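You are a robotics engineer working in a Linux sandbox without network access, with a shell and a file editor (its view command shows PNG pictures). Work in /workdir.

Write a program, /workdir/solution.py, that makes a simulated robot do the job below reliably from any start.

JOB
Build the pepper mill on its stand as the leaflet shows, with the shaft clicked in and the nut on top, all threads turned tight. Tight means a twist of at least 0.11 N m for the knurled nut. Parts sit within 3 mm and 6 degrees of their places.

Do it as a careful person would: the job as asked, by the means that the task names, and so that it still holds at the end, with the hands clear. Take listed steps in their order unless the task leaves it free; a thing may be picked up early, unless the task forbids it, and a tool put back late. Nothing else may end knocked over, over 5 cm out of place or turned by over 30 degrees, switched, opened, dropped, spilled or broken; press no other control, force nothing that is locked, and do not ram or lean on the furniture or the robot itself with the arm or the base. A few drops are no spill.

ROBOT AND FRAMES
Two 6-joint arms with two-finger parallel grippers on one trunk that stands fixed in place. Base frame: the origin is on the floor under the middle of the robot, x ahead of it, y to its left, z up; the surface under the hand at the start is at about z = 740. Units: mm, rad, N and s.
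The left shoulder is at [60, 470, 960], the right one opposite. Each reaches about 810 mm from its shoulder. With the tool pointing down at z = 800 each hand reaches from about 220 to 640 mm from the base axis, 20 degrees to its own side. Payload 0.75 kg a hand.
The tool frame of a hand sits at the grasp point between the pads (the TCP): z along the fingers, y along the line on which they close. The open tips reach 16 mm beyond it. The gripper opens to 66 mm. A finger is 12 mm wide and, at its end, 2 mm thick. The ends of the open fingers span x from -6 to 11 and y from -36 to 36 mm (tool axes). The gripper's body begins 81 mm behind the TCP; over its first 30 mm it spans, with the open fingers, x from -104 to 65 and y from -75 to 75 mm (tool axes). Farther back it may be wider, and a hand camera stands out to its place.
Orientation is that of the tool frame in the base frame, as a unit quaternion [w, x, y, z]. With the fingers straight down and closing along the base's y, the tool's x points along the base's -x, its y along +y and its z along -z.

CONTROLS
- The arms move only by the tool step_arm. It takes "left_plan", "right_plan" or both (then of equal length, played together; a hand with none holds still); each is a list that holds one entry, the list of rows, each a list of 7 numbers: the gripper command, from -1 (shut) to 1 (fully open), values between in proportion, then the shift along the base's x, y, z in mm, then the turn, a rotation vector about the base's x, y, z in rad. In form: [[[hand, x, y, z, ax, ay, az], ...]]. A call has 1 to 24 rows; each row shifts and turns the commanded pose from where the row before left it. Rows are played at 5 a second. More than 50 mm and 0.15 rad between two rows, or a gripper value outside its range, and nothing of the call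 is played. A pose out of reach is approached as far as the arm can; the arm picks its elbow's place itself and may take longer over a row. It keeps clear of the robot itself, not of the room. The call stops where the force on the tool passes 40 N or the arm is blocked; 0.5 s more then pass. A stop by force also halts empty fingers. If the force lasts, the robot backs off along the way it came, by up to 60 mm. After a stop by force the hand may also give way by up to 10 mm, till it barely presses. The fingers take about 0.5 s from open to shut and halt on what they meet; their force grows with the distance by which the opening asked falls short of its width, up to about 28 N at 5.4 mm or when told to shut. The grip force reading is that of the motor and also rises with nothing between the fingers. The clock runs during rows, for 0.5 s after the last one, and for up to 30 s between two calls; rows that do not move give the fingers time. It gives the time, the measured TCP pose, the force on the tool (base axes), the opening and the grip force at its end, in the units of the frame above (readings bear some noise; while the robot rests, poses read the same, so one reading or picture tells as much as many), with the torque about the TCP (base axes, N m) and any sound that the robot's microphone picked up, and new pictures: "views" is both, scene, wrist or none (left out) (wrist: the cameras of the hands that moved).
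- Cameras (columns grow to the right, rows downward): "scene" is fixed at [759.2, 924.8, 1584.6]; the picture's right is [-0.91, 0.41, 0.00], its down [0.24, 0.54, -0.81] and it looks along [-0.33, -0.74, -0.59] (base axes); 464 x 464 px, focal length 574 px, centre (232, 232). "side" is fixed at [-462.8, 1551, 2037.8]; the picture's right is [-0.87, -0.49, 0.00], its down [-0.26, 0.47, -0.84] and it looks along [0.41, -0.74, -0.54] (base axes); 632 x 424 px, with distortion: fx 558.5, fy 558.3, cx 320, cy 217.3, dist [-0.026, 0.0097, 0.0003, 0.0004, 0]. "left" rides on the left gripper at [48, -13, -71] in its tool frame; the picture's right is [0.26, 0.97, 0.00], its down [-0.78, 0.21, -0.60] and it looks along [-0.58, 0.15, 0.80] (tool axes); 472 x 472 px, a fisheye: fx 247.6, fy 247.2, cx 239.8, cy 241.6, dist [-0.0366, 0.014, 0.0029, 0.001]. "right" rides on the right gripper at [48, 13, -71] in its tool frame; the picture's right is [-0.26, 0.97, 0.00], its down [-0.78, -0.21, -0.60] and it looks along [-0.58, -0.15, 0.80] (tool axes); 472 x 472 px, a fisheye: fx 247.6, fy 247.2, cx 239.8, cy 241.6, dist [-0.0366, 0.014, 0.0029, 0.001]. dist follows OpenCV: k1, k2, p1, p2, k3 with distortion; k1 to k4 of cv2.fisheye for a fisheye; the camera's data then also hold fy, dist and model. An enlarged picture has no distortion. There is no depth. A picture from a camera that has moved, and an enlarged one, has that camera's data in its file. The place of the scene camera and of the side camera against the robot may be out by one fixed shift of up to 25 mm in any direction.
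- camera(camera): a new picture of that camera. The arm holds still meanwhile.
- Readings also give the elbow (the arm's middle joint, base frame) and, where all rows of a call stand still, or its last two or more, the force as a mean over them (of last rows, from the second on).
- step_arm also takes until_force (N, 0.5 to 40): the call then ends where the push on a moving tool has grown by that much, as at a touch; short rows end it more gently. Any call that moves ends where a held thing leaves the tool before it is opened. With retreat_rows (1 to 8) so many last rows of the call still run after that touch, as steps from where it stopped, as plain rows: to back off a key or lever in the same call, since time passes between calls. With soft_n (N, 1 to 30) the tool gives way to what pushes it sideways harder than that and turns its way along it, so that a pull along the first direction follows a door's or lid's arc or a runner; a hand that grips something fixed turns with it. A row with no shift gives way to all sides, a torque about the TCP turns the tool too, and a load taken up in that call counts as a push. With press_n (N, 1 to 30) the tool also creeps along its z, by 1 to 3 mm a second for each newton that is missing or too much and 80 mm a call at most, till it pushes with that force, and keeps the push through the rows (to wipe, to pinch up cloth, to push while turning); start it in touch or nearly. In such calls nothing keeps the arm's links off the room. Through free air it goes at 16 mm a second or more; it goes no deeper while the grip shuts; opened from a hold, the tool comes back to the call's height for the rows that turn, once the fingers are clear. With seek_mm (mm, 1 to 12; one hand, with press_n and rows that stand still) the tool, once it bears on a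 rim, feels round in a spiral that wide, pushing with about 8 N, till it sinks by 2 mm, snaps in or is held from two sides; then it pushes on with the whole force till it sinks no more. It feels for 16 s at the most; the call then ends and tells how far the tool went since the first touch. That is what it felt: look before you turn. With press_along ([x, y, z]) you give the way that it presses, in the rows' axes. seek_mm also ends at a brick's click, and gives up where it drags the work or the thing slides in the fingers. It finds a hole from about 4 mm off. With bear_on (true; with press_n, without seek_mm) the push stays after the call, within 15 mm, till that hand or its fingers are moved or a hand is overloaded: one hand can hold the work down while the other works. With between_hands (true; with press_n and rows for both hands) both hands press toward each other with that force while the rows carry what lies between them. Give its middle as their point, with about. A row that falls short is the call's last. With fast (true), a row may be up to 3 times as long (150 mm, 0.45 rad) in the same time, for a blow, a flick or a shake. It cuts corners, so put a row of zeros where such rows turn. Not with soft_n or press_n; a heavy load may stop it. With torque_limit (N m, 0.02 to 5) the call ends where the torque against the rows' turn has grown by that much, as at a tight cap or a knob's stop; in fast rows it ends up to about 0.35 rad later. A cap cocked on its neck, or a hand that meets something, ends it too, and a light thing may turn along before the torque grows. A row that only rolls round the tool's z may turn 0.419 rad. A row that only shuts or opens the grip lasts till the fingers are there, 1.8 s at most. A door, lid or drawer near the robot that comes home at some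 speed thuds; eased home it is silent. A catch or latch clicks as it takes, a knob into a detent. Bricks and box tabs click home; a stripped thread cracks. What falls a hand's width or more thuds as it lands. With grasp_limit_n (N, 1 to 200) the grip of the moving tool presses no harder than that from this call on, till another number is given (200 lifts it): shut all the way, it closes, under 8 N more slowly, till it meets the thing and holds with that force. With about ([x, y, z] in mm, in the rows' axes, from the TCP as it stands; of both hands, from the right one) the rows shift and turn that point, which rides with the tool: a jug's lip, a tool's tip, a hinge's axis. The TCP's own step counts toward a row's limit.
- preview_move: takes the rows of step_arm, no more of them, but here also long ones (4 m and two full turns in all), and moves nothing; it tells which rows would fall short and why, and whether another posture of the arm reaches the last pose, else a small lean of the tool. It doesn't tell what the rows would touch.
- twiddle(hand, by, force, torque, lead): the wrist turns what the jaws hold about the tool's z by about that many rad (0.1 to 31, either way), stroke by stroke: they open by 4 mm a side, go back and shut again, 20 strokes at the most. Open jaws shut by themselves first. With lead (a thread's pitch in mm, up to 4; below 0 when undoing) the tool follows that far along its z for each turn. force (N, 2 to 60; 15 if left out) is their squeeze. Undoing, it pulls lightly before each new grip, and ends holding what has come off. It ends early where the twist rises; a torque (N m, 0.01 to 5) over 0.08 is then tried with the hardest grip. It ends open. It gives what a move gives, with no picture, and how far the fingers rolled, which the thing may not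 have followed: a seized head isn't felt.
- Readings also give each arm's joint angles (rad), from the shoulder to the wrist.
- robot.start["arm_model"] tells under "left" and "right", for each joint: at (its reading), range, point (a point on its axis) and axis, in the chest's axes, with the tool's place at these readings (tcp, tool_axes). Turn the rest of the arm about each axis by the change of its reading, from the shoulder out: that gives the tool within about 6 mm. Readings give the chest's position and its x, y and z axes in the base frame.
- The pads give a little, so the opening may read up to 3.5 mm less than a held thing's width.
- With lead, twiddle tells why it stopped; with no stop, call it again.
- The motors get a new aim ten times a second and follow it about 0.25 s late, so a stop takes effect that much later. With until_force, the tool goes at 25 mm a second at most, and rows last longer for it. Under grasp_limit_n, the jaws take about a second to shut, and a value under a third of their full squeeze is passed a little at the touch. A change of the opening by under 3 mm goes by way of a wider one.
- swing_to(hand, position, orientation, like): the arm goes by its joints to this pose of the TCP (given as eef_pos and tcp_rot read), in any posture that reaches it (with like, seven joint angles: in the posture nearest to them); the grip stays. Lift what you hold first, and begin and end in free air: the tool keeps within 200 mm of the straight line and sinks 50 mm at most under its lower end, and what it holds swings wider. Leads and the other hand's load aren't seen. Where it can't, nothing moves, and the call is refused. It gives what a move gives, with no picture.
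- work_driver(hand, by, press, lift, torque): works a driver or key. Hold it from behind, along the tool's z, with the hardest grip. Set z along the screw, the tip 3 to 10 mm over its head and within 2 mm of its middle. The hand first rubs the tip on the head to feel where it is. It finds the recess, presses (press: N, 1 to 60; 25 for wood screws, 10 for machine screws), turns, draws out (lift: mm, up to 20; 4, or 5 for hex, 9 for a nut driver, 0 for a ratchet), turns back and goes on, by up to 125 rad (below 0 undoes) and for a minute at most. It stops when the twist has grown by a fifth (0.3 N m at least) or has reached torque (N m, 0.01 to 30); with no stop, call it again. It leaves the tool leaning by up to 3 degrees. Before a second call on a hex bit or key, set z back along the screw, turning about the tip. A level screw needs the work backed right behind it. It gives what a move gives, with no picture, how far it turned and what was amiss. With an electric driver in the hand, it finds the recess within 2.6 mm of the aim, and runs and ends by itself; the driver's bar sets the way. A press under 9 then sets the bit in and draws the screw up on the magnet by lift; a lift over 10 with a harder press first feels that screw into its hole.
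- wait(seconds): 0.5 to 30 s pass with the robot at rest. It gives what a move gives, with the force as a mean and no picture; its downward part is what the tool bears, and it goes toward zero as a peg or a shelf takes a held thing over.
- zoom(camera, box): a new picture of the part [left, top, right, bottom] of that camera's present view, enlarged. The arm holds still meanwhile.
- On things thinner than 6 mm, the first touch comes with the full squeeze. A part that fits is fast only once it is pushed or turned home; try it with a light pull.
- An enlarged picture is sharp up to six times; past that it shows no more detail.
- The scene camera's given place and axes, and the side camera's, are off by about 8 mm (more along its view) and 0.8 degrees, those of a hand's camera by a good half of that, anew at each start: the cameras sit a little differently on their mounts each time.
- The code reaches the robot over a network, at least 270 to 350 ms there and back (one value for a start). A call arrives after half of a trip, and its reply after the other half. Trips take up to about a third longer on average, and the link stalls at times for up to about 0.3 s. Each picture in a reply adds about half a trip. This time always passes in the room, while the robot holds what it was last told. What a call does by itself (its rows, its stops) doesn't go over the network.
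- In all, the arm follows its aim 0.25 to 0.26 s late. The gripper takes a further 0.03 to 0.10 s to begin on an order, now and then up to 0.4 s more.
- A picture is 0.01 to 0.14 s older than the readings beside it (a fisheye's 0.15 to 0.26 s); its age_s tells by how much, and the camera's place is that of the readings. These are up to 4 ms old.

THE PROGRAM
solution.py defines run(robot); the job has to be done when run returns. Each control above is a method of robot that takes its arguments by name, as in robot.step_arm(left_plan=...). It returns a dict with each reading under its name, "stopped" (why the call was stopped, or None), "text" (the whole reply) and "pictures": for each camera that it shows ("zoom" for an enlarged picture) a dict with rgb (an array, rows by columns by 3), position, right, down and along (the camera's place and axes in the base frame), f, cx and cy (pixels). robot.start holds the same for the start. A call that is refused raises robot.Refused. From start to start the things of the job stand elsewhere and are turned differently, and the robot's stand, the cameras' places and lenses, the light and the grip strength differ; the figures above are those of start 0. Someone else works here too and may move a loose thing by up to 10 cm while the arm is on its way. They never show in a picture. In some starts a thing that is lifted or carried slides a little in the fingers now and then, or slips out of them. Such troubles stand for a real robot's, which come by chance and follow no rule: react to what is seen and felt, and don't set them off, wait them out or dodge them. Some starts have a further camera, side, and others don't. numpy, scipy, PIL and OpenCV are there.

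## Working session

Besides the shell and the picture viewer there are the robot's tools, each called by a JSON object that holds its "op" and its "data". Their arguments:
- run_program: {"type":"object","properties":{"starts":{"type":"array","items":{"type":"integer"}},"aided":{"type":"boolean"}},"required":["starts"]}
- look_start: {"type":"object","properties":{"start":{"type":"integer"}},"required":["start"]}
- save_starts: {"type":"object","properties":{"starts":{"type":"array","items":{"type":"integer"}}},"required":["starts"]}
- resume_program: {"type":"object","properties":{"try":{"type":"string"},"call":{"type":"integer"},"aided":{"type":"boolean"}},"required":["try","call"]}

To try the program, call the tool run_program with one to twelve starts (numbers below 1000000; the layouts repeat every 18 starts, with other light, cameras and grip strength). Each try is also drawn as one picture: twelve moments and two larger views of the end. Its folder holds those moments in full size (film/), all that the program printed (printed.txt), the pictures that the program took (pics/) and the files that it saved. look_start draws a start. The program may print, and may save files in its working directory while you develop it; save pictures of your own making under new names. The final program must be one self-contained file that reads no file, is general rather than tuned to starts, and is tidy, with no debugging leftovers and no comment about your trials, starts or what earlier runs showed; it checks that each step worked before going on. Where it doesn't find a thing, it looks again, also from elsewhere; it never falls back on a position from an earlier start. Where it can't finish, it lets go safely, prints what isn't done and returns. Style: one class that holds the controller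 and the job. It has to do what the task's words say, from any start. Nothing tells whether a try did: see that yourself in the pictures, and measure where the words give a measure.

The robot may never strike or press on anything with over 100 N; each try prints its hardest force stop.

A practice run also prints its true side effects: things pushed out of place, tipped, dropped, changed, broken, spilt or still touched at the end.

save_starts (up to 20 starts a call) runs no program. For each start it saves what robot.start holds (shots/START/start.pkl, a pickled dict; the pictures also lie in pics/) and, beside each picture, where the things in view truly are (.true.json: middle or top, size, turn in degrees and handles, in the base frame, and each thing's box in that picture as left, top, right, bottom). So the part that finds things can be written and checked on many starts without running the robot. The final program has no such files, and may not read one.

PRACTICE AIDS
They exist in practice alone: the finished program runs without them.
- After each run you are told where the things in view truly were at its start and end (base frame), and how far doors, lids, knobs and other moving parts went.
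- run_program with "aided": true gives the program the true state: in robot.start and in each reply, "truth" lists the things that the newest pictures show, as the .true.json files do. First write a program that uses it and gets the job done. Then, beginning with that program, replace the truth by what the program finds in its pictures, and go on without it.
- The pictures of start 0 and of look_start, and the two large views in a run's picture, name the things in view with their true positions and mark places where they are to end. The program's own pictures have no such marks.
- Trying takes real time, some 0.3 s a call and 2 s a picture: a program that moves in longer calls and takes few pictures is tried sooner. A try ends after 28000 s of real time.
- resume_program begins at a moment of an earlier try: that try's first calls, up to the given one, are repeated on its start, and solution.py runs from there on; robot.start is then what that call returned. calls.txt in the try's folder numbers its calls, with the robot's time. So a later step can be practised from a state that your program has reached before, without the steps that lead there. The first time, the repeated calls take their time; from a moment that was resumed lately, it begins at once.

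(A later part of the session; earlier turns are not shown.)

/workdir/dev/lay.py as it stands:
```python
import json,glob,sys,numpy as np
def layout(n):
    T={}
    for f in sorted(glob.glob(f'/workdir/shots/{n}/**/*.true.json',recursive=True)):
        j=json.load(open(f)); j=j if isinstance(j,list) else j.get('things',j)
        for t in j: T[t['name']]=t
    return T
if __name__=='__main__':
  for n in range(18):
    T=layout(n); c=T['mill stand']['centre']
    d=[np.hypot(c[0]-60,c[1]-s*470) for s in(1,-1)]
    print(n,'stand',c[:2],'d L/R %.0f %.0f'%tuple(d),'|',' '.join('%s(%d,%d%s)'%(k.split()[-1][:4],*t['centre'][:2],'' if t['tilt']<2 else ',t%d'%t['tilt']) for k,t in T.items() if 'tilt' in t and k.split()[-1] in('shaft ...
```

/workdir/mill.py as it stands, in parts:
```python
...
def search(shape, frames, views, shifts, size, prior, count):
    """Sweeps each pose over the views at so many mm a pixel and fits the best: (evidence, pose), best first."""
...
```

```bash
cd /workdir && cat src/p_put.py src/q_job.py; cat dev/devrun.py; cat dev/lg; python3 dev/lay.py
```

```text
    # -------------------------------------------------------------- putting a part in its place

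    def shaft_seat(self):
        return self.places["shaft"] if self.built else self.places["stand"] @ shift(z=SEATS["shaft"])

    def seats(self, name):
        """The poses in which the part sits in its place, one for each way it may be turned."""
        return self.shaft_seat() @ shift(z=SEATS[name] * (name != "shaft")) @ spin(2, RING[::16 if name in KEYED else 2])

    @staticmethod
    def rise(name):
        """How high over its seat a part is just clear of the stand or of the shaft's tip."""
        return 22 - SEATS[name] if name == "shaft" else SHAPES["shaft"].height - SEATS[name]

    def nearest_seat(self, name, frame):
        return max(self.seats(name), key=lambda seat: (seat[:3, :3] * frame[:3, :3]).sum())

    def on_mill(self, frame):
        """Whether a part at this pose is on the shaft, or the shaft in the stand."""
        if frame is None:
            return False
        x, y, z = (frame - self.shaft_seat())[:3, 3]
        return np.hypot(x, y) < 20 and z < (SHAPES["shaft"].height + 2 if self.built else 12)

    def move_mill(self, change):
        for name in ["stand"] + self.built:
            self.places[name] = change @ self.places[name]

    def blockers(self, held):
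        """What hides the mill: the held part at this pose, and the head."""
        shape = SCREEN if self.held.name == "shaft" else SHAPES[self.held.name]
        return [(shape, held)] + [(SHAPES["head"], self.places[name]) for name in self.built if name == "head"]

    def lookouts(self, hover, points):
        """Two poses of the hand near the hover from which the held part hides none of the points."""
        hand, name = self.held.hand, self.held.name
        offsets = sorted(ball(110, 0, 7), key=np.linalg.norm)
        frames = np.array([shift(*offset) @ hover for offset in offsets if np.linalg.norm(offset) > SHAPES[name].radius])
        tools, found = self.tool_for(frames), []
        usable = self.costs(hand, [tools], self.opening(hand)) < 16
        for frame, tool in zip(frames[usable], tools[usable]):
            view = dict(self.lens[hand], tool=tool, frame=tool @ self.eye(hand), opening=self.opening(hand),
                        blockers=self.blockers(frame)[:1])
            if all(np.linalg.norm(gap(tool, other)) > 34 for other in found) and in_sight(view, points).all():
                found.append(tool)
            if len(found) == 2:
                return found[::-1]
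        raise RuntimeError("no view past the " + name)

    def sight(self, hover):
        """Looks past the held part at the shaft's tip, or the stand's hole, and corrects where the mill stands."""
        hand, views = self.held.hand, []
        base, shape, radius, least = ("shaft", TIP, 7, 0.14) if self.built else ("stand", HOLE, 13, 0.14)
        before = self.places[base]
        rim = apply(before, revolved(np.array([[radius], [radius / 2]]), shape.height, RING[::4]).reshape(-1, 3))
        for tool in self.lookouts(hover, rim):
            if views:
                self.line(hand, tool)
            else:
                self.travel(hand, tool)
            self.check_grip()
            views.append(self.look(hand, rim, 6))
            views[-1]["blockers"] = self.blockers(views[-1]["tool"] @ self.held.frame)
        score, frame = refit(shape, [before], views, near(before, (3, 3, 2), np.array([0.0005, 0.0005, 0.01])), 6, 3)
        self.seen("sight", shape, frame, views, score, gap(before, frame))  # dev
        if score < least:
            raise RuntimeError("the %s is not where it was" % base)
        self.move_mill(frame @ inverse(before))
        self.see_held()

    def over(self, seat):
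        """How high the held part is above this pose."""
        return self.held_pose()[2, 3] - seat[2, 3]

    def stir(self, goal, radius, twist):
        """Leads the part round the goal on a spiral that widens and closes again."""
        share = np.linspace(0, 1, 23)
        spiral = revolved(radius * np.minimum(1.6 * np.sin(np.pi * share), 1), 0, 5 * np.pi * share)
        poses = [shift(*spot) @ goal @ spin(2, twist * np.sin(2 * np.pi * k)) for spot, k in zip(spiral, share)]
        self.follow(self.held.hand, self.tool_for(np.array(poses)), False)

    def lower(self, seat, height, stride, below=0.0):
        """Lowers the part to this height over its seat, aiming so far below; where it catches, works it round."""
        goal = shift(z=height - below) @ seat
        self.line(self.held.hand, self.tool_for(goal), stride, False)
        self.report("lower %.0f" % height, seat)  # dev
        for radius in (1.5, 3, 4.5):
            self.check_grip()
            if self.over(seat) < height + (3 if below == 0 else 1.5):
                return True
            self.stir(goal, radius, 0.08 * (self.held.name in KEYED))
            self.report("stirred", seat)  # dev
        return self.over(seat) < height + 3

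    def press(self, seat):
        """Pushes the held part down on its seat, harder each time, till the shaft has clicked in."""
        for depth in (5, 10, 15):
            if not self.clicked:
                self.line(self.held.hand, self.tool_for(shift(z=-depth) @ seat), 2, False)
                self.report("press", seat)  # dev
        return self.clicked

    def bring_home(self, seat):
        """Takes a part that is on the shaft, or the shaft that is over the stand, down to its seat."""
        name = self.held.name
        if name == "shaft":
            return self.lower(seat, 3.5, 2) and self.press(seat)
        if name == "nut":
            return self.lower(seat, THREAD_START, 2, 2.5)
        if name in BORES:
            done = self.lower(seat, 10, 8) and self.lower(seat, 0, 2, 4)
        else:
            self.lower(seat, 20, 10)
            self.hold_at(shift(z=17) @ seat, 0.8)
            done = self.lower(seat, 8, 2) and self.lower(seat, 0, 2, 4)
        if done and name != "spring":
            self.press(seat)
        return done

    def thread(self):
        """Brings the held part to its place; where it catches, lifts it and takes aim anew."""
        hand, name = self.held.hand, self.held.name
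        rise = self.rise(name)
        for _ in range(3):
            way = self.best_target(self.seats(name), rise + 10)
            self.sight(shift(z=rise + (20 if name == "shaft" else 10)) @ self.seats(name)[way])
            seat = self.seats(name)[self.best_target(self.seats(name), rise + 10) if name in KEYED else way]
            self.line(hand, self.tool_for(shift(z=rise + 8) @ seat), 8)
            self.hold_at(shift(z=rise + 3) @ seat, 0.6 if name in (*BORES, "shaft", "nut") else 1.5)
            self.report("above", seat)  # dev
            stages = [rise - BORES[name] - depth for depth in (7, 22)] if name in BORES else []
            if all(self.lower(seat, height, 2) for height in stages if height > 0) and self.bring_home(seat):
                return
            self.line(hand, self.tool_for(shift(z=rise + 10) @ seat), 6, False)
            self.check_grip()
        raise RuntimeError("the %s does not go home" % name)

    def reseat(self, name):
        """Takes hold of a part that sits badly on the mill and brings it home."""
        grips = self.grips_for(name, self.seats(name), 20, True)
        plan = self.plan_pick(name, self.places[name], *grips, True)
        if not np.isfinite(plan.cost):
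            raise RuntimeError("no grip on the %s is within reach" % name)
        self.grasp(name, plan)
        seat = self.nearest_seat(name, self.held_pose())
        if not self.bring_home(seat):
            self.line(plan.hand, self.tool_for(shift(z=self.rise(name) + 10) @ seat), 6, False)
            self.check_grip()
            self.thread()

    def check_seat(self, name):
        """Measures a part that was left on the mill. Gives whether it sits right."""
        if name == "shaft":
            return self.clicked
        shape, left = WINDOW_TOP if name == "window" else SHAPES[name], self.places[name]
        seat = shift(z=THREAD_START * (name == "nut")) @ self.nearest_seat(name, left)
        for guess, margin in [(seat, 14), (seat, 26)] + [(left, 26)] * int(left[2, 3] > seat[2, 3] + 10):
            views = self.close_views(middle_of(shape, guess), shape.radius + margin, self.last_hand)
            for view in views:
                view["blockers"] = [(SHAPES[other], self.places[other]) for other in self.built[1:][-2:]]
            score, frame = pose_on_mill(name, shape, guess, views)
            self.seen("seat", name, frame, views, score, gap(seat, frame))  # dev
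            if score > (0.55 if margin < 20 else 0.4) * GOOD_SCORES[name][1]:
                self.places[name] = frame
                x, y, z = gap(seat, frame)[:3]
                return np.hypot(x, y) < 5.5 and z < 3 and lean_of(frame) < (10 if name in ("spring", "ring") else 4.5)
        self.note(name, shift(y=-60 * SIDE[self.last_hand], z=TABLE - seat[2, 3]) @ seat)
        return False

    # -------------------------------------------------------------- turning the nut

    def plan_stroke(self):
        """The hand that turns the nut farthest in one stroke, and its grips on the nut along that stroke."""
        seat, strokes = self.seats("nut")[0], []
        for hand, lean in itertools.product(HANDS, (0, -12, -24, -34, -42, -46)):
            grips = spin(2, -NUT_STEP * np.arange(96)) @ nut_grip(lean)
            smooth = np.abs(np.diff(self.joints_for(hand, seat @ grips, 1), axis=0)).max(1) < 0.36
            costs = self.costs(hand, [seat @ grips, seat @ shift(z=NUT_HOVER) @ grips], NUT_OPENING, ["nut"])[:-1]
            for limit, worth in ((9, 1), (15, 0.6)):
                for run, in ndimage.find_objects(ndimage.label(smooth & (costs < limit))[0]):
                    strokes.append((worth * min(len(grips[run]), 40) - 0.1 * costs[run].mean(), hand, grips[run][:41]))
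        worth, hand, grips = max(strokes, key=lambda stroke: stroke[0], default=(0, None, None))
        if worth < 2:
            raise RuntimeError("no hand can turn the nut")
        return hand, grips

    def see_nut(self, hand, grips):
        """Goes back along the stroke above the nut and measures it and the head. Gives the gap between them."""
        seat, head, views = self.seats("nut")[0], self.places["head"], []
        tools = seat @ shift(z=NUT_HOVER) @ grips[::-1]
        self.travel(hand, tools[0])
        self.set_jaws(hand, NUT_OPENING)
        for leg in [tools[:1]] + np.array_split(tools[1:], 2):
            self.follow(hand, leg)
            views.append(self.look(hand, apply(seat, [0, 0, -5]), 36))
        score, nut = refit(SHAPES["nut"], [seat @ shift(z=2)], views, near(seat @ shift(z=2), 5, 0.005), 9, 6)
        self.seen("nut", "nut", nut, views, score, gap(seat, nut))  # dev
        if score < 0.4 * GOOD_SCORES["nut"][1]:
            raise RuntimeError("the nut is not on the shaft")
        head, views = shift(*(nut - seat)[:2, 3]) @ head, [dict(view, blockers=[(SHAPES["nut"], nut)]) for view in views]
        score, head = refit(SHAPES["head"], [head], views, near(head, (0.7, 0.7, 4), 0.003), 1, 5)
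        self.seen("head", "head", head, views, score, gap(self.places["head"], head))  # dev
        self.move_mill(shift(*(nut - seat)[:2, 3], (head - self.places["head"])[2, 3]))
        return max(nut[2, 3] - self.seats("nut")[0][2, 3], 0)

    def twists(self, hand, tools):
        """Leads the fingers along a stroke, a stretch at a time, and yields the twist read after each."""
        for stretch in np.array_split(tools[1:], (len(tools) + 2) // 4):
            if self.follow(hand, stretch, False):
                raise RuntimeError("the hand was stopped as it turned the nut")
            yield self.reading[hand + "_torque"][2]

    def screw(self, hand, grips, height):
        """Turns the nut down from this height, stroke by stroke. Gives whether it was felt to get tight.

        The joints' friction shows in the twist, so each reading is set against those of the strokes before.
        """
        seat, turns = self.seats("nut")[0], np.arange(len(grips)) * NUT_STEP / (2 * np.pi)
        tools = seat @ shift(z=NUT_HOVER) @ grips
        usual, strain = [list(self.twists(hand, tools))], 0.0
        for done in np.arange(0, height / THREAD_PITCH + 2.5, turns[-1]):
            way_back = tools[-2::-1]
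            tools = np.array([seat @ shift(z=max(height - THREAD_PITCH * (done + turn), 0)) @ grip
                              for turn, grip in zip(turns, grips)])
            self.follow(hand, way_back)
            self.line(hand, tools[0], 7)
            self.settle(hand, tools[0], 1.0)
            self.where(hand, "nut grip", tools[0])  # dev
            if abs(self.set_jaws(hand, 0) - GRIPS["nut"][0]) > 4:
                raise RuntimeError("the nut is not between the fingers")
            expected = np.median(usual, axis=0)
            usual.append([])
            for twist, free in zip(self.twists(hand, shift(z=-2) @ tools), expected):
                usual[-1].append(twist)
                strain = max(strain + twist - free - 0.045, 0)
                if strain > 0.28:
                    break
            self.say("stroke %.1f" % done, np.round(usual[-1] - expected[:len(usual[-1])], 2), "strain %.2f" % strain, self.nut_state(hand))  # dev
            self.set_jaws(hand, NUT_OPENING)
            if strain > 0.28:
                return True
        return False

    def tighten(self):
        """Screws the nut down on the head till it is tight."""
        hand, grips = self.plan_stroke()
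        self.say("stroke plan", hand, len(grips), 180 - lean_of(grips[0]))  # dev
        self.park(OTHER[hand])
        height = self.see_nut(hand, grips)
        for attempt in range(3):
            felt = self.screw(hand, grips, height)
            self.line(hand, shift(z=NUT_HOVER) @ self.tool(hand), 7)
            height = self.see_nut(hand, grips)
            self.checkpoint("screwed%d" % attempt)  # dev
            if height < 2 and (felt or attempt):
                return hand, grips[len(grips) // 2]
        raise RuntimeError("the nut does not get tight")

    def press_mill(self, hand, grip):
        """Presses on top of the nut with the shut fingertips, so that the shaft is clicked in at the end."""
        top = self.seats("nut")[0] @ shift(z=SHAPES["nut"].height - NUT_BITE) @ grip
        self.travel(hand, shift(z=14) @ top)
        self.set_jaws(hand, 0)
        for _ in range(4):
            self.settle(hand, shift(z=4) @ top, tries=3)
            for depth in (3, 6, 9, 12, 15):
                self.line(hand, shift(z=-depth) @ top, 2, False)
                self.say("press", depth, self.clicked, self.nut_state(hand))  # dev
                if self.clicked and depth > 3:
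                    break
            self.line(hand, shift(z=12) @ top, 3, False)
            if self.clicked:
                return
        raise RuntimeError("the shaft is not clicked in")

    # -------------------------------------------------------------- the job

    def recover(self):
        """After a step has gone wrong: sets down what is still held and gets the fingers clear."""
        if self.held is None:
            return
        hand, name, frame = self.held.hand, self.held.name, self.held_pose()
        if self.gripping() and not self.on_mill(frame) and frame[2, 3] > TABLE + 22:
            rests = [shift(*spot) @ spin(2, RING[::2]) for spot in self.free_spots(name, frame)[:40]]
            with contextlib.suppress(RuntimeError, StopIteration):
                self.set_down(next(targets for targets in rests
                                   if np.isfinite(self.put_costs(hand, name, self.tool_for(targets), 40).min())))
                return
            if self.gripping():
                self.travel(hand, self.tool_for(shift(z=35) @ self.held.source))
                self.line(hand, self.tool_for(self.held.source), 4, False)
                frame = self.held_pose()
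        self.let_go()
        if not self.on_mill(frame):
            self.note(name, shift(z=TABLE - lowest(SHAPES[name], frame)) @ frame)

    def build_in(self, name):
        """Puts one part in its place and checks that it sits there."""
        problem, self.tried = "it does not sit right", []
        for _ in range(10):
            try:
                self.recover()
                if self.on_mill(self.places.get(name)) and self.check_seat(name):
                    self.places[name] = self.nearest_seat(name, self.places[name])
                    self.built.append(name)
                    self.checkpoint("put_" + name)  # dev
                    return
                if self.on_mill(self.places.get(name)):
                    self.reseat(name)
                else:
                    self.fetch(name)
                    self.checkpoint("held_" + name)  # dev
                    self.thread()
                self.let_go()
            except RuntimeError as trouble:
                problem = trouble
                self.say("TROUBLE", trouble)  # dev
        raise RuntimeError("the %s is not in its place (%s)" % (name, problem))

    def fasten(self):
        """Turns the nut tight and presses the mill home; a nut that has come off is put on again."""
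        for _ in range(4):
            try:
                if "nut" not in self.built:
                    self.build_in("nut")
                return self.press_mill(*self.tighten())
            except RuntimeError as trouble:
                problem = trouble
                self.say("TROUBLE", trouble)  # dev
            self.stand_clear()
            if "nut" in self.built:
                self.built.remove("nut")
        raise problem

    def stand_clear(self):
        """Lets go of all things and parks both arms."""
        self.recover()
        for hand in HANDS:
            if self.grip[hand] < 0:
                self.set_jaws(hand, NUT_OPENING)
            self.park(hand)

    def prepare(self):
        """Finds the stand and makes sure of the parts that were seen only faintly."""
        self.survey()
        self.checkpoint("ready")  # dev
        self.find("stand")
        for name in SEATS:
            sighting = share_out(self.sightings).get(name)
            if sighting is None or sighting.score < 0.8:
                self.find(name)

    def build(self):
        """Does the whole job, or says what is left undone."""
        try:
            self.prepare()
            for name in list(SEATS)[:-1]:
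                self.build_in(name)
            self.fasten()
            print("The mill is built, its nut is tight and its shaft is clicked in.")
        except (RuntimeError, ValueError) as trouble:
            self.say(traceback.format_exc())  # dev
            missing = [name for name in SEATS if name not in self.built]
            print("Not done: %s. Still to put on: %s. The nut may not be tight." % (trouble, ", ".join(missing) or "nothing"))
        with contextlib.suppress(RuntimeError, ValueError):
            self.stand_clear()
from lib import *
import traceback
cv2.setNumThreads(1)
LIMIT=[4800]
def light(v): return {k:x for k,x in v.items() if isinstance(k,str) and k not in('slopes','maps','free')}
class Dev(PepperMill):
    def __init__(s,robot,ck=None):
        s.nview=0; s.truth={t['name']:t for t in robot.start.get('truth',[])}; s.out=open('log.txt','w',buffering=1); s.vf=open('views.pkl','wb'); s.t0=time.time(); s.n=0
        if ck: s.robot=robot; s.reading=robot.start; s.restore(ck)
        else: super().__init__(robot)
    def say(s,*a): print('[%d %.0fs]'%(s.n,s.reading['time_s']),*a,file=s.out)
    def call(s,control,**kw):
        if time.time()-s.t0>LIMIT[0]: s.say('TIME UP'); raise KeyboardInterrupt
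        try: r=super().call(control,**kw); s.n+=1
        except RuntimeError as e: s.n+=1; s.say('REFUSED',control,e,np.round(kw.get('position',0)),np.round(kw.get('like',0),2),s.joints('left'),s.joints('right')); raise
        for t in r.get('truth',[]) or []: s.truth[t['name']]=t
        if r.get('stopped'): s.say('STOPPED',control,r['stopped'])
        if 'left_eef_pos' in r:
            extra=[l for l in r['text'].split('\n') if not l.startswith(('left_','right_','time_s','chest','left joints','right joints'))]
            if extra: s.say(control,extra)
        return r
    def store(s,v,**kw):
        pickle.dump(dict(light(v),truth=dict(s.truth),n=s.n,**kw),s.vf); s.vf.flush(); s.nview+=1; return s.nview-1
    def look_down(s,*a):
        v=super().look_down(*a); s.store(v); return v
    def calibrate(s):
        V=super().calibrate()
        for v in V: s.store(v)
        return V
    def seen(s,tag,name,frame,views,score,extra):
        ids=[s.store(v,fit=[(name,frame)],tag=tag) for v in views]
        if np.ndim(extra): extra=(extra*[1,1,1,57.3,57.3,57.3]).round(1)
        else: extra='%.2f'%extra
        s.say(tag,s.err(name,frame) if isinstance(name,str) else '','score %.2f'%score,extra,views[0]['hand'],'v',ids)
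    def dump(s):
        import resource
        s.say('real %.0f cpu %.0f mem %.0f'%(time.time()-s.t0,time.process_time(),resource.getrusage(resource.RUSAGE_SELF).ru_maxrss/1024))
    def state(s):
        return {k:v for k,v in s.__dict__.items() if k not in('robot','out','vf','nview','t0','reading')}
    def checkpoint(s,name):
        pickle.dump(s.state(),open(name+'.ck','wb')); s.say('CHECKPOINT',name,'real %.0f cpu %.0f'%(time.time()-s.t0,time.process_time()))
        if name=='ready': s.say([(n,round(g.score,2),(np.linalg.norm((apply(g.frame,[0,0,SHAPES[n].height/2])-s.T(TN[n]))[:2]).round() if TN[n] in s.truth else '')) for n,g in share_out(s.sightings).items()])
        if name==getattr(s,'stop_at',None): raise KeyboardInterrupt
    def restore(s,path):
        s.__dict__.update(pickle.load(open(path,'rb')))
    def T(s,name): return np.array(s.truth[name]['centre'])
    def where(s,h,tag='',goal=None):
        t=s.tool(h); r=s.reading
        s.say(tag,h,t[:3,3].round(1),'' if goal is None else (gap(goal,t)*[1,1,1,57.3,57.3,57.3]).round(1),'F',r[h+'_force'],'M',r[h+'_torque'],'o',r[h+'_opening'],r[h+'_grip_force'])
    def report(s,tag,seat):
        n=s.held.name; h=s.held.hand; t=s.truth.get(TN[n]); tr=''
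        if t: tr='true %s tilt %s yaw %s'%(np.array(t['centre'])-[0,0,SHAPES[n].height/2]-(np.array(s.truth['mill stand']['centre'])+[0,0,1+(0 if n=='shaft' else SEATS[n])]),t['tilt'],t['yaw'])
        s.say(tag,n,(gap(seat,s.held_pose())*[1,1,1,57.3,57.3,57.3]).round(1),'F',s.reading[h+'_force'],'o',s.reading[h+'_opening'],tr)
    def err(s,n,F=None):
        F=s.places[n] if F is None else F; t=s.truth.get(TN[n])
        if not t: return '%s at %s lean %.1f'%(n,F[:3,3].round(1),lean_of(F))
        return '%s e%s lean %.1f/%s'%(n,(apply(F,[0,0,SHAPES[n].height/2])-t['centre']).round(1),lean_of(F),t['tilt'])+(' yaw %.1f'%np.degrees(wrap(yaw_of(F)-np.radians(t['yaw']),np.pi/2)) if n in('shaft','plate','stand') and t['tilt']<45 else '')
    def guarded(s,f):
        try: f()
        except KeyboardInterrupt: pass
        except Exception: s.say(traceback.format_exc())
        finally: s.dump()
TN={'stand':'mill stand','shaft':'mill shaft','ring':'grinding ring','spring':'mill spring','foot':'mill foot','band':'mill band','waist':'mill waist','window':'mill window','shoulder':'mill shoulder','bush':'guide bush','plate':'drive plate','head':'mill head','nut':'knurled nut'}
def loadviews(run):
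    V=[]
    with open(f'/workdir/runs/{run}/views.pkl','rb') as f:
        try:
            while 1: V.append(pickle.load(f))
        except (EOFError,pickle.UnpicklingError): return V
def nut_state(s,h):
    t=s.truth.get('knurled nut'); m=s.truth.get('mill shaft'); r=s.reading
    if not t or not m: return 'o %s F %s'%(r[h+'_opening'],r[h+'_force'])
    return 'nut z %s tilt %s yaw %s shaft %s %s %s tip-nut %s o %s %s'%(t['centre'][2]-m['centre'][2]-108,t['tilt'],t['yaw'],m['centre'],m['tilt'],m['yaw'],(apply(s.tool(h),[3.6,0,16.3])-t['centre']).round(1),r[h+'_opening'],r[h+'_grip_force'])
Dev.nut_state=nut_state
#!/bin/bash
# lg run [pattern] : compact log
cut -c1-${W:-190} runs/$1/log.txt | sed -E 's/ +/ /g; s/\[ /[/g; s/ \]/]/g' | grep -E "${2:-.}"
0 stand [557.0, -150.0] d L/R 795 591 | ring(462,-639) spri(388,-18) foot(568,283,t13) band(322,145) wais(460,26) wind(353,288,t18) shou(589,14) bush(325,-235) plat(493,-422) head(308,-79) shaf(554,-305) nut(390,-253)
1 stand [379.0, -143.0] d L/R 691 457 | ring(319,-363,t39) spri(262,-175) foot(367,237) band(343,-21) wais(516,-133) wind(450,366,t18) shou(531,106,t16) bush(429,-393) plat(453,-285) head(558,246,t16) shaf(310,-464) nut(266,-358)
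2 stand [520.0, -49.0] d L/R 694 624 | ring(357,-31) spri(529,-185) foot(564,73) band(375,149,t15) wais(323,248) wind(491,388) shou(318,388) bush(398,-159) plat(618,-338) head(467,170) shaf(422,-556) nut(523,-227)
3 stand [510.0, 46.0] d L/R 618 685 | ring(372,19) spri(460,-447) foot(591,309) band(497,549) wais(313,132) wind(308,440) shou(491,173) bush(384,-407) plat(296,-243) head(410,252) shaf(329,-125) nut(534,-83)
4 stand [505.0, 27.0] d L/R 628 667 | ring(587,-222) spri(562,-403) foot(530,523,t16) band(310,152) wais(308,448) wind(595,434) shou(384,457) bush(367,-303) plat(508,-103) head(556,307,t22) shaf(586,-110) nut(469,-429)
5 stand [552.0, 4.0] d L/R 678 683 | ring(503,-308) spri(414,-404) foot(592,325) band(529,506) wais(332,85) wind(464,342) shou(323,342) bush(315,-131) plat(286,-208) head(320,247) shaf(483,-544,t96) nut(428,-162)
6 stand [582.0, -17.0] d L/R 714 691 | ring(587,-392) spri(500,-539) foot(493,304) band(314,369) wais(494,394) wind(330,186) shou(312,-3) bush(326,-505) plat(485,-310) head(587,308) shaf(498,-201) nut(308,-150)
7 stand [448.0, 75.0] d L/R 554 669 | ring(360,-72) spri(647,-283) foot(441,593) band(458,378) wais(557,240,t14) wind(633,549) shou(535,324) bush(637,-69) plat(589,-265) head(636,115) shaf(271,-139,t108) nut(628,-363)
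8 stand [359.0, -121.0] d L/R 662 460 | ring(559,-496) spri(265,-334) foot(523,293,t17) band(535,-12) wais(273,89) wind(342,281) shou(427,297) bush(460,-263,t31) plat(424,-374) head(505,173) shaf(387,-558) nut(539,-329,t180)
9 stand [356.0, -65.0] d L/R 611 502 | ring(317,-310) spri(427,-538) foot(501,439) band(306,141) wais(389,98,t19) wind(594,165) shou(589,299) bush(563,-151) plat(465,-201) head(593,56) shaf(587,-365) nut(392,30)
10 stand [363.0, 36.0] d L/R 529 590 | ring(484,-244) spri(326,-331) foot(559,448,t17) band(470,497) wais(521,-29) wind(320,303) shou(382,551) bush(579,-209) plat(320,-383) head(341,396,t13) shaf(327,-205) nut(402,151)
11 stand [439.0, 19.0] d L/R 589 619 | ring(562,-156) spri(570,-394,t90) foot(396,491) band(602,300,t13) wais(594,-58) wind(597,408,t13) shou(319,215) bush(454,-489) plat(487,-256) head(319,374) shaf(479,-140) nut(405,-287)
12 stand [553.0, 77.0] d L/R 630 736 | ring(350,-31) spri(435,-22) foot(591,226) band(432,392) wais(344,110) wind(585,392) shou(465,251,t20) bush(494,-284) plat(300,-297) head(320,442) shaf(556,-404) nut(362,-253)
13 stand [581.0, -103.0] d L/R 774 637 | ring(390,-404) spri(317,-354) foot(365,232) band(316,-3) wais(596,297) wind(594,178,t17) shou(352,-156) bush(325,-539) plat(341,-235) head(469,225) shaf(592,-531) nut(587,-378,t180)
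14 stand [371.0, 41.0] d L/R 530 598 | ring(407,-401) spri(585,-379) foot(496,362) band(314,267) wais(437,165) wind(587,442) shou(586,270) bush(544,-157,t31) plat(459,-398) head(439,278) shaf(313,-209) nut(432,-131)
15 stand [464.0, 58.0] d L/R 577 665 | ring(304,-453) spri(405,-112) foot(567,421,t13) band(343,329,t13) wais(573,221) wind(471,498) shou(325,-84) bush(288,-211) plat(350,-195) head(310,206) shaf(426,-321) nut(399,-216)
16 stand [368.0, 14.0] d L/R 550 574 | ring(327,-141) spri(401,-143) foot(580,216) band(597,61) wais(593,-75) wind(488,400) shou(444,251) bush(572,-522) plat(513,-296,t42) head(324,233) shaf(316,-482) nut(439,-242)
17 stand [471.0, 14.0] d L/R 614 635 | ring(567,-453) spri(519,-267) foot(390,506) band(314,13) wais(540,140,t13) wind(330,341) shou(392,235) bush(324,-414) plat(576,-214) head(522,269) shaf(334,-148) nut(460,108)
```

```bash
cd /workdir && cp -r src src_bak4 && ls runs | tail -12 && for r in 36 44 49 55 38; do echo == $r; W=150 dev/lg 029_start$r 'CHECKPOINT put|real .* mem' | tail -3; done; W=175 dev/lg 029_start47 | tail -32
```

```text
027_start16
028_start16
029_start36
029_start38
029_start40
029_start41
029_start42
029_start43
029_start44
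029_start47
029_start49
029_start55
== 36
[658 1052s] CHECKPOINT put_head real 2238 cpu 174
[691 1104s] CHECKPOINT put_nut real 2332 cpu 179
[893 1485s] real 3550 cpu 182 mem 309
== 44
[558 909s] CHECKPOINT put_head real 1969 cpu 164
[699 1163s] CHECKPOINT put_nut real 2358 cpu 191
[863 1516s] real 3387 cpu 195 mem 382
== 49
[686 1148s] CHECKPOINT put_head real 2276 cpu 172
[754 1258s] CHECKPOINT put_nut real 2470 cpu 184
[1034 1748s] real 3956 cpu 189 mem 314
== 55
[586 1010s] CHECKPOINT put_head real 2187 cpu 164
[626 1071s] CHECKPOINT put_nut real 2285 cpu 170
[791 1426s] real 3386 cpu 174 mem 377
== 38
[558 915s] CHECKPOINT put_head real 2145 cpu 253
[600 977s] CHECKPOINT put_nut real 2249 cpu 257
[802 1370s] real 3484 cpu 261 mem 310
[964 2009s] plan nut inf left [3.5 -0. -0.14] lean 170 False
[964 2009s] TROUBLE no grip on the nut is within reach
[970 2041s] inspect nut e[266.2 123.1 -9.8] lean 57.5/0 score 0.14 0.15 right v [224, 225]
[974 2048s] nearby nut [(array([721., 15.]), np.float64(0.46)), (array([662., -207.]), np.float64(0.5)), (array([706., -21.]), np.float64(0.53)), (array([700., -2.]), np.fl
[985 2083s] inspect nut e[303. 278.4 -0.4] lean 17.1/0 score 0.04 0.15 left v [228, 229]
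[994 2099s] inspect nut e[264.8 85.7 11.8] lean 101.6/0 score 0.46 0.15 right v [230, 231]
[994 2099s] plan nut inf left [3.5 -0. -0.14] lean 170 False
[994 2099s] TROUBLE no grip on the nut is within reach
[1000 2135s] inspect nut e[257.9 85.3 8.9] lean 90.3/0 score 0.57 0.17 right v [232, 233]
[1000 2135s] plan nut inf left [3.5 -0. -0.14] lean 170 False
[1000 2135s] TROUBLE no grip on the nut is within reach
[1006 2169s] inspect nut e[264.5 83.6 8.1] lean 90.3/0 score 0.41 0.14 right v [234, 235]
[1006 2169s] plan nut inf left [3.5 -0. -0.14] lean 170 False
[1006 2169s] TROUBLE no grip on the nut is within reach
[1010 2202s] inspect nut e[265.1 87.1 6.7] lean 99.4/0 score 0.63 0.19 right v [236, 237]
[1010 2202s] plan nut inf left [3.5 -0. -0.14] lean 170 False
[1010 2202s] TROUBLE no grip on the nut is within reach
[1016 2237s] inspect nut e[257.9 85.3 8.5] lean 90.3/0 score 0.50 0.16 right v [238, 239]
[1016 2237s] plan nut inf left [3.5 -0. -0.14] lean 170 False
[1016 2237s] TROUBLE no grip on the nut is within reach
[1022 2272s] inspect nut e[266.5 83. 11.7] lean 90.4/0 score 0.49 0.16 right v [240, 241]
[1022 2272s] plan nut inf left [3.5 -0. -0.14] lean 170 False
[1022 2272s] TROUBLE no grip on the nut is within reach
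[1022 2272s] TROUBLE the nut is not in its place (no grip on the nut is within reach)
[1031 2316s] inspect nut e[259. 86.3 11.] lean 90.6/0 score 0.49 0.14 right v [242, 243]
[1031 2316s] plan nut inf left [3.5 -0. -0.14] lean 170 False
[1031 2316s] TROUBLE no grip on the nut is within reach
[1036 2354s] inspect nut e[261.4 85.5 4.9] lean 89.8/0 score 0.46 0.14 right v [244, 245]
[1036 2354s] plan nut inf left [3.5 -0. -0.14] lean 170 False
[1036 2354s] TROUBLE no grip on the nut is within reach
[1036 2354s] TIME UP
[1036 2354s] real 4802 cpu 815 mem 315
```

```bash
cd /workdir && W=230 dev/lg 029_start47 | grep -nE "nut|ready" | head -24; W=400 dev/lg 029_start47 | grep -A1 "CHECKPOINT ready"; cat dev/fits.py
```

```text
1:[85 114s] CHECKPOINT ready real 677 cpu 123
4:[97 164s] inspect nut e[-77. -350.4 0.2] lean 89.8/0 score 0.22 0.13 right v [36, 37]
5:[104 179s] inspect nut e[350.7 201.2 -7.3] lean 33.5/0 score 0.38 0.12 right v [38, 39]
292:[830 1486s] inspect nut e[355.6 205.3 -10.8] lean 31.2/0 score 0.50 0.13 right v [178, 179]
293:[830 1486s] plan nut inf left [3.5 -0. -0.14] lean 170 False
294:[830 1486s] TROUBLE no grip on the nut is within reach
295:[835 1512s] inspect nut e[349.8 201.9 -1.1] lean 42.6/0 score 0.29 0.10 right v [180, 181]
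296:[839 1518s] nearby nut [(array([689., -58.]), np.float64(0.46)), (array([705., -19.]), np.float64(0.4)), (array([749., -76.]), np.float64(0.54)), (array([666., -187.]), np.float64(0.34)), (array([702., -64.]), np.float64(0.24)), 
297:[846 1535s] inspect nut e[313.8 297.1 -11.9] lean 20.8/0 score 0.01 0.14 right v [184, 185]
298:[851 1544s] inspect nut e[270.4 160.7 -8.1] lean 89.6/0 score 0.53 0.13 right v [186, 187]
299:[851 1544s] plan nut inf left [3.5 -0. -0.14] lean 170 False
300:[851 1544s] TROUBLE no grip on the nut is within reach
301:[859 1580s] inspect nut e[271. 161.5 -8.5] lean 89.8/0 score 0.54 0.14 right v [188, 189]
302:[859 1580s] plan nut inf left [3.5 -0. -0.14] lean 170 False
303:[859 1580s] TROUBLE no grip on the nut is within reach
304:[867 1617s] inspect nut e[267.6 149.3 -10.8] lean 89.8/0 score 0.48 0.12 right v [190, 191]
305:[867 1617s] plan nut inf left [3.5 -0. -0.14] lean 170 False
306:[867 1617s] TROUBLE no grip on the nut is within reach
307:[874 1652s] inspect nut e[264.8 137.3 -9.6] lean 89.7/0 score 0.51 0.13 right v [192, 193]
308:[874 1652s] plan nut inf left [3.5 -0. -0.14] lean 170 False
309:[874 1652s] TROUBLE no grip on the nut is within reach
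310:[879 1679s] inspect nut e[257. 139.5 3.5] lean 125.7/0 score 0.52 0.14 right v [194, 195]
311:[879 1679s] plan nut inf left [3.5 -0. -0.14] lean 170 False
312:[879 1679s] TROUBLE no grip on the nut is within reach
[85 114s] CHECKPOINT ready real 677 cpu 123
[85 114s] [('stand', np.float64(0.95), np.float64(1.0)), ('shaft', np.float64(0.94), np.float64(2.0)), ('ring', np.float64(0.84), np.float64(2.0)), ('spring', np.float64(0.88), np.float64(199.0)), ('foot', np.float64(0.84), np.float64(1.0)), ('band', np.float64(0.97), np.float64(6.0)), ('waist', np.float64(0.87), np.float64(3.0)), ('window', np.float64(1.04), np.float64(3.0)), ('shoulder', np.floa
from prof import *
# fits.py run cols size idx... : views with their fitted shapes
from devrun import loadviews
V=loadviews(sys.argv[1])
cols=int(sys.argv[2]); size=int(sys.argv[3]); idx=[]
for a in sys.argv[4:]: idx+=list(range(len(V)))[slice(*[int(x) if x else None for x in a.split(':')])] if ':' in a else [int(a)]
ims=[]
for i in idx:
    v=V[i]; im=np.ascontiguousarray((255*(v['rgb']/255.)**.8).astype(np.uint8))
    fits=v.get('fit',[]); fits=[fits] if isinstance(fits,tuple) else fits
    for n,F in fits: draw(v,SHAPES[n] if isinstance(n,str) else n,F,im=im)
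    cv2.putText(im,'%d %s'%(i,v.get('tag','')),(4,18),0,.6,(255,255,0),1); ims.append(im)
sheet(ims,'v/a.png',cols,size)
```

```bash
cd /workdir && W=900 dev/lg 029_start47 | head -12 | sed 's/np.float64//g'; python3 dev/fits.py 029_start47 4 380 30 31 32 33 34 36 38 186
```

```text
[85 114s] CHECKPOINT ready real 677 cpu 123
[85 114s] [('stand', (0.95), (1.0)), ('shaft', (0.94), (2.0)), ('ring', (0.84), (2.0)), ('spring', (0.88), (199.0)), ('foot', (0.84), (1.0)), ('band', (0.97), (6.0)), ('waist', (0.87), (3.0)), ('window', (1.04), (3.0)), ('shoulder', (1.07), (2.0)), ('bush', (0.81), (4.0)), ('plate', (0.91), (2.0)), ('head', (1.03), (1.0)), ('nut', (0.68), (361.0))]
[91 154s] inspect stand e[2.8 -0.1 3.4] lean 0.2/0 yaw -0.0 score 1.07 0.41 left v [34, 35]
[97 164s] inspect nut e[-77. -350.4 0.2] lean 89.8/0 score 0.22 0.13 right v [36, 37]
[104 179s] inspect nut e[350.7 201.2 -7.3] lean 33.5/0 score 0.38 0.12 right v [38, 39]
[111 192s] inspect shaft e[-4.3 -19.8 -1.3] lean 12.5/0 yaw -29.7 score 0.67 0.26 right v [40, 41]
[111 192s] plan shaft 4.8285947319523 right [-5.87 -0. 49.79] lean 42 True
[116 203s] grasp shaft e[133. -24.3 95.] lean 12.3/97 score 0.04 [3.3 0.1 0.2 -0.2 -0. -0.] right v [42]
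[116 203s] TROUBLE the shaft is no longer there
[123 214s] inspect shaft e[35.9 6.7 -9.8] lean 104.3/97 score 0.11 0.12 right v [43, 44]
[127 222s] nearby shaft [(array([456., -145.]), (0.93)), (array([317., -129.]), (0.44)), (array([437., -91.]), (0.55)), (array([440., -143.]), (0.76)), (array([532., -26.]), (0.45)), (array([340., -170.]), (0.3)), (array([371., -192.]), (0.34)), (array([550., -152.]), (0.32)), (array([369., -146.]), (0.43)), (array([444., -102.]), (0.47))]
[131 241s] inspect shaft e[2.1 1.7 1.4] lean 97.0/97 score 0.75 0.38 right v [47, 48]
```

View /workdir/v/a.png

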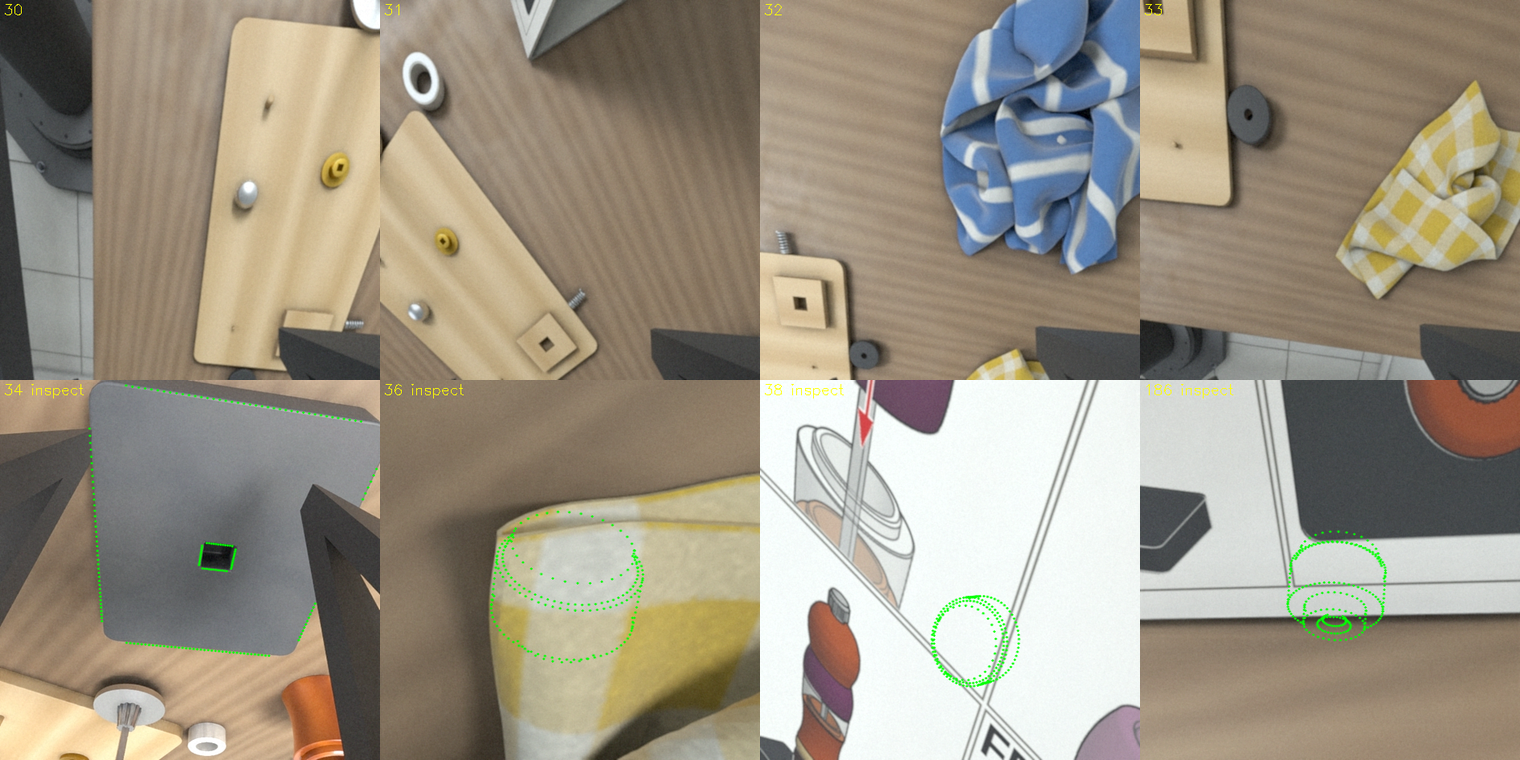

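```bash
cd /workdir && cat > dev/st_insp.py <<'E'
import re,glob,collections,numpy as np,sys
D=collections.defaultdict(lambda:[[],[]])
for f in sorted(glob.glob('/workdir/runs/0[2-9][0-9]_*/log.txt')):
    if int(f.split('/')[3][:3])<int(sys.argv[1]): continue
    for l in open(f):
        m=re.search(r'inspect (\w+) e\[([^\]]*)\] lean ([\d.]+)/(\S+).* score ([-\d.]+) ([-\d.]+)',l)
        if m:
            e=np.array(m[2].split(),float); ok=np.linalg.norm(e[:2])<9 and (abs(float(m[3])-float(m[4]))<9 or m[1] in('spring','ring'))
            D[m[1]][0 if ok else 1].append((float(m[5]),float(m[6])) if ok else (float(m[5]),float(m[6]),int(np.linalg.norm(e[:2]))))
for n,(a,b) in D.items():
    print(n,'TRUE',len(a),sorted(a)[:5],'\n    JUNK',len(b),sorted(b)[::-1][:8])
E
python3 dev/st_insp.py 24; python3 dev/fits.py 029_start47 3 500 40 41 42
```

```text
stand TRUE 9 [(0.99, 0.4), (1.0, 0.4), (1.0, 0.41), (1.02, 0.39), (1.03, 0.4)] 
    JUNK 1 [(0.32, 0.13, 75)]
head TRUE 8 [(0.73, 0.29), (0.87, 0.3), (0.89, 0.3), (0.93, 0.3), (0.94, 0.29)] 
    JUNK 0 []
shaft TRUE 61 [(0.72, 0.28), (0.75, 0.37), (0.75, 0.38), (0.82, 0.47), (0.83, 0.32)] 
    JUNK 40 [(0.67, 0.26, 20), (0.59, 0.24, 478), (0.51, 0.26, 476), (0.45, 0.2, 787), (0.42, 0.16, 291), (0.41, 0.21, 718), (0.37, 0.2, 851), (0.37, 0.18, 850)]
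ring TRUE 6 [(0.82, 0.35), (0.83, 0.36), (0.84, 0.36), (0.92, 0.39), (0.97, 0.38)] 
    JUNK 5 [(0.9, 0.38, 9), (-0.38, 0.13, 98), (-0.49, 0.03, 355), (-0.51, 0.08, 328), (-0.58, 0.04, 75)]
spring TRUE 9 [(0.8, 0.23), (0.89, 0.09), (0.92, 0.26), (0.93, 0.25), (0.94, 0.26)] 
    JUNK 1 [(-0.36, 0.17, 195)]
foot TRUE 10 [(0.4, 0.21), (0.55, 0.27), (0.6, 0.32), (0.72, 0.26), (0.74, 0.33)] 
    JUNK 1 [(0.87, 0.31, 9)]
band TRUE 8 [(0.52, 0.19), (0.58, 0.31), (0.8, 0.36), (0.84, 0.37), (0.96, 0.37)] 
    JUNK 0 []
waist TRUE 8 [(0.85, 0.31), (0.87, 0.39), (0.93, 0.33), (0.96, 0.35), (0.97, 0.37)] 
    JUNK 1 [(0.91, 0.37, 9)]
window TRUE 10 [(0.46, 0.14), (0.51, 0.13), (0.65, 0.17), (0.86, 0.23), (0.94, 0.22)] 
    JUNK 0 []
shoulder TRUE 8 [(0.7, 0.31), (0.76, 0.35), (0.79, 0.36), (0.91, 0.31), (0.91, 0.34)] 
    JUNK 0 []
bush TRUE 7 [(0.9, 0.33), (0.93, 0.32), (0.99, 0.33), (1.02, 0.34), (1.02, 0.35)] 
    JUNK 0 []
plate TRUE 7 [(0.89, 0.33), (0.9, 0.32), (0.91, 0.31), (0.98, 0.34), (1.01, 0.34)] 
    JUNK 70 [(0.31, 0.17, 747), (0.31, 0.15, 783), (0.21, 0.14, 747), (0.2, 0.12, 664), (0.17, 0.22, 685), (0.17, 0.12, 664), (0.15, 0.2, 687), (0.15, 0.13, 483)]
nut TRUE 9 [(0.47, 0.22), (0.56, 0.25), (0.58, 0.3), (0.84, 0.25), (0.87, 0.23)] 
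    JUNK 34 [(0.74, 0.19, 287), (0.63, 0.19, 279), (0.57, 0.17, 271), (0.56, 0.14, 306), (0.56, 0.14, 304), (0.54, 0.14, 315), (0.53, 0.14, 296), (0.53, 0.13, 314)]
```

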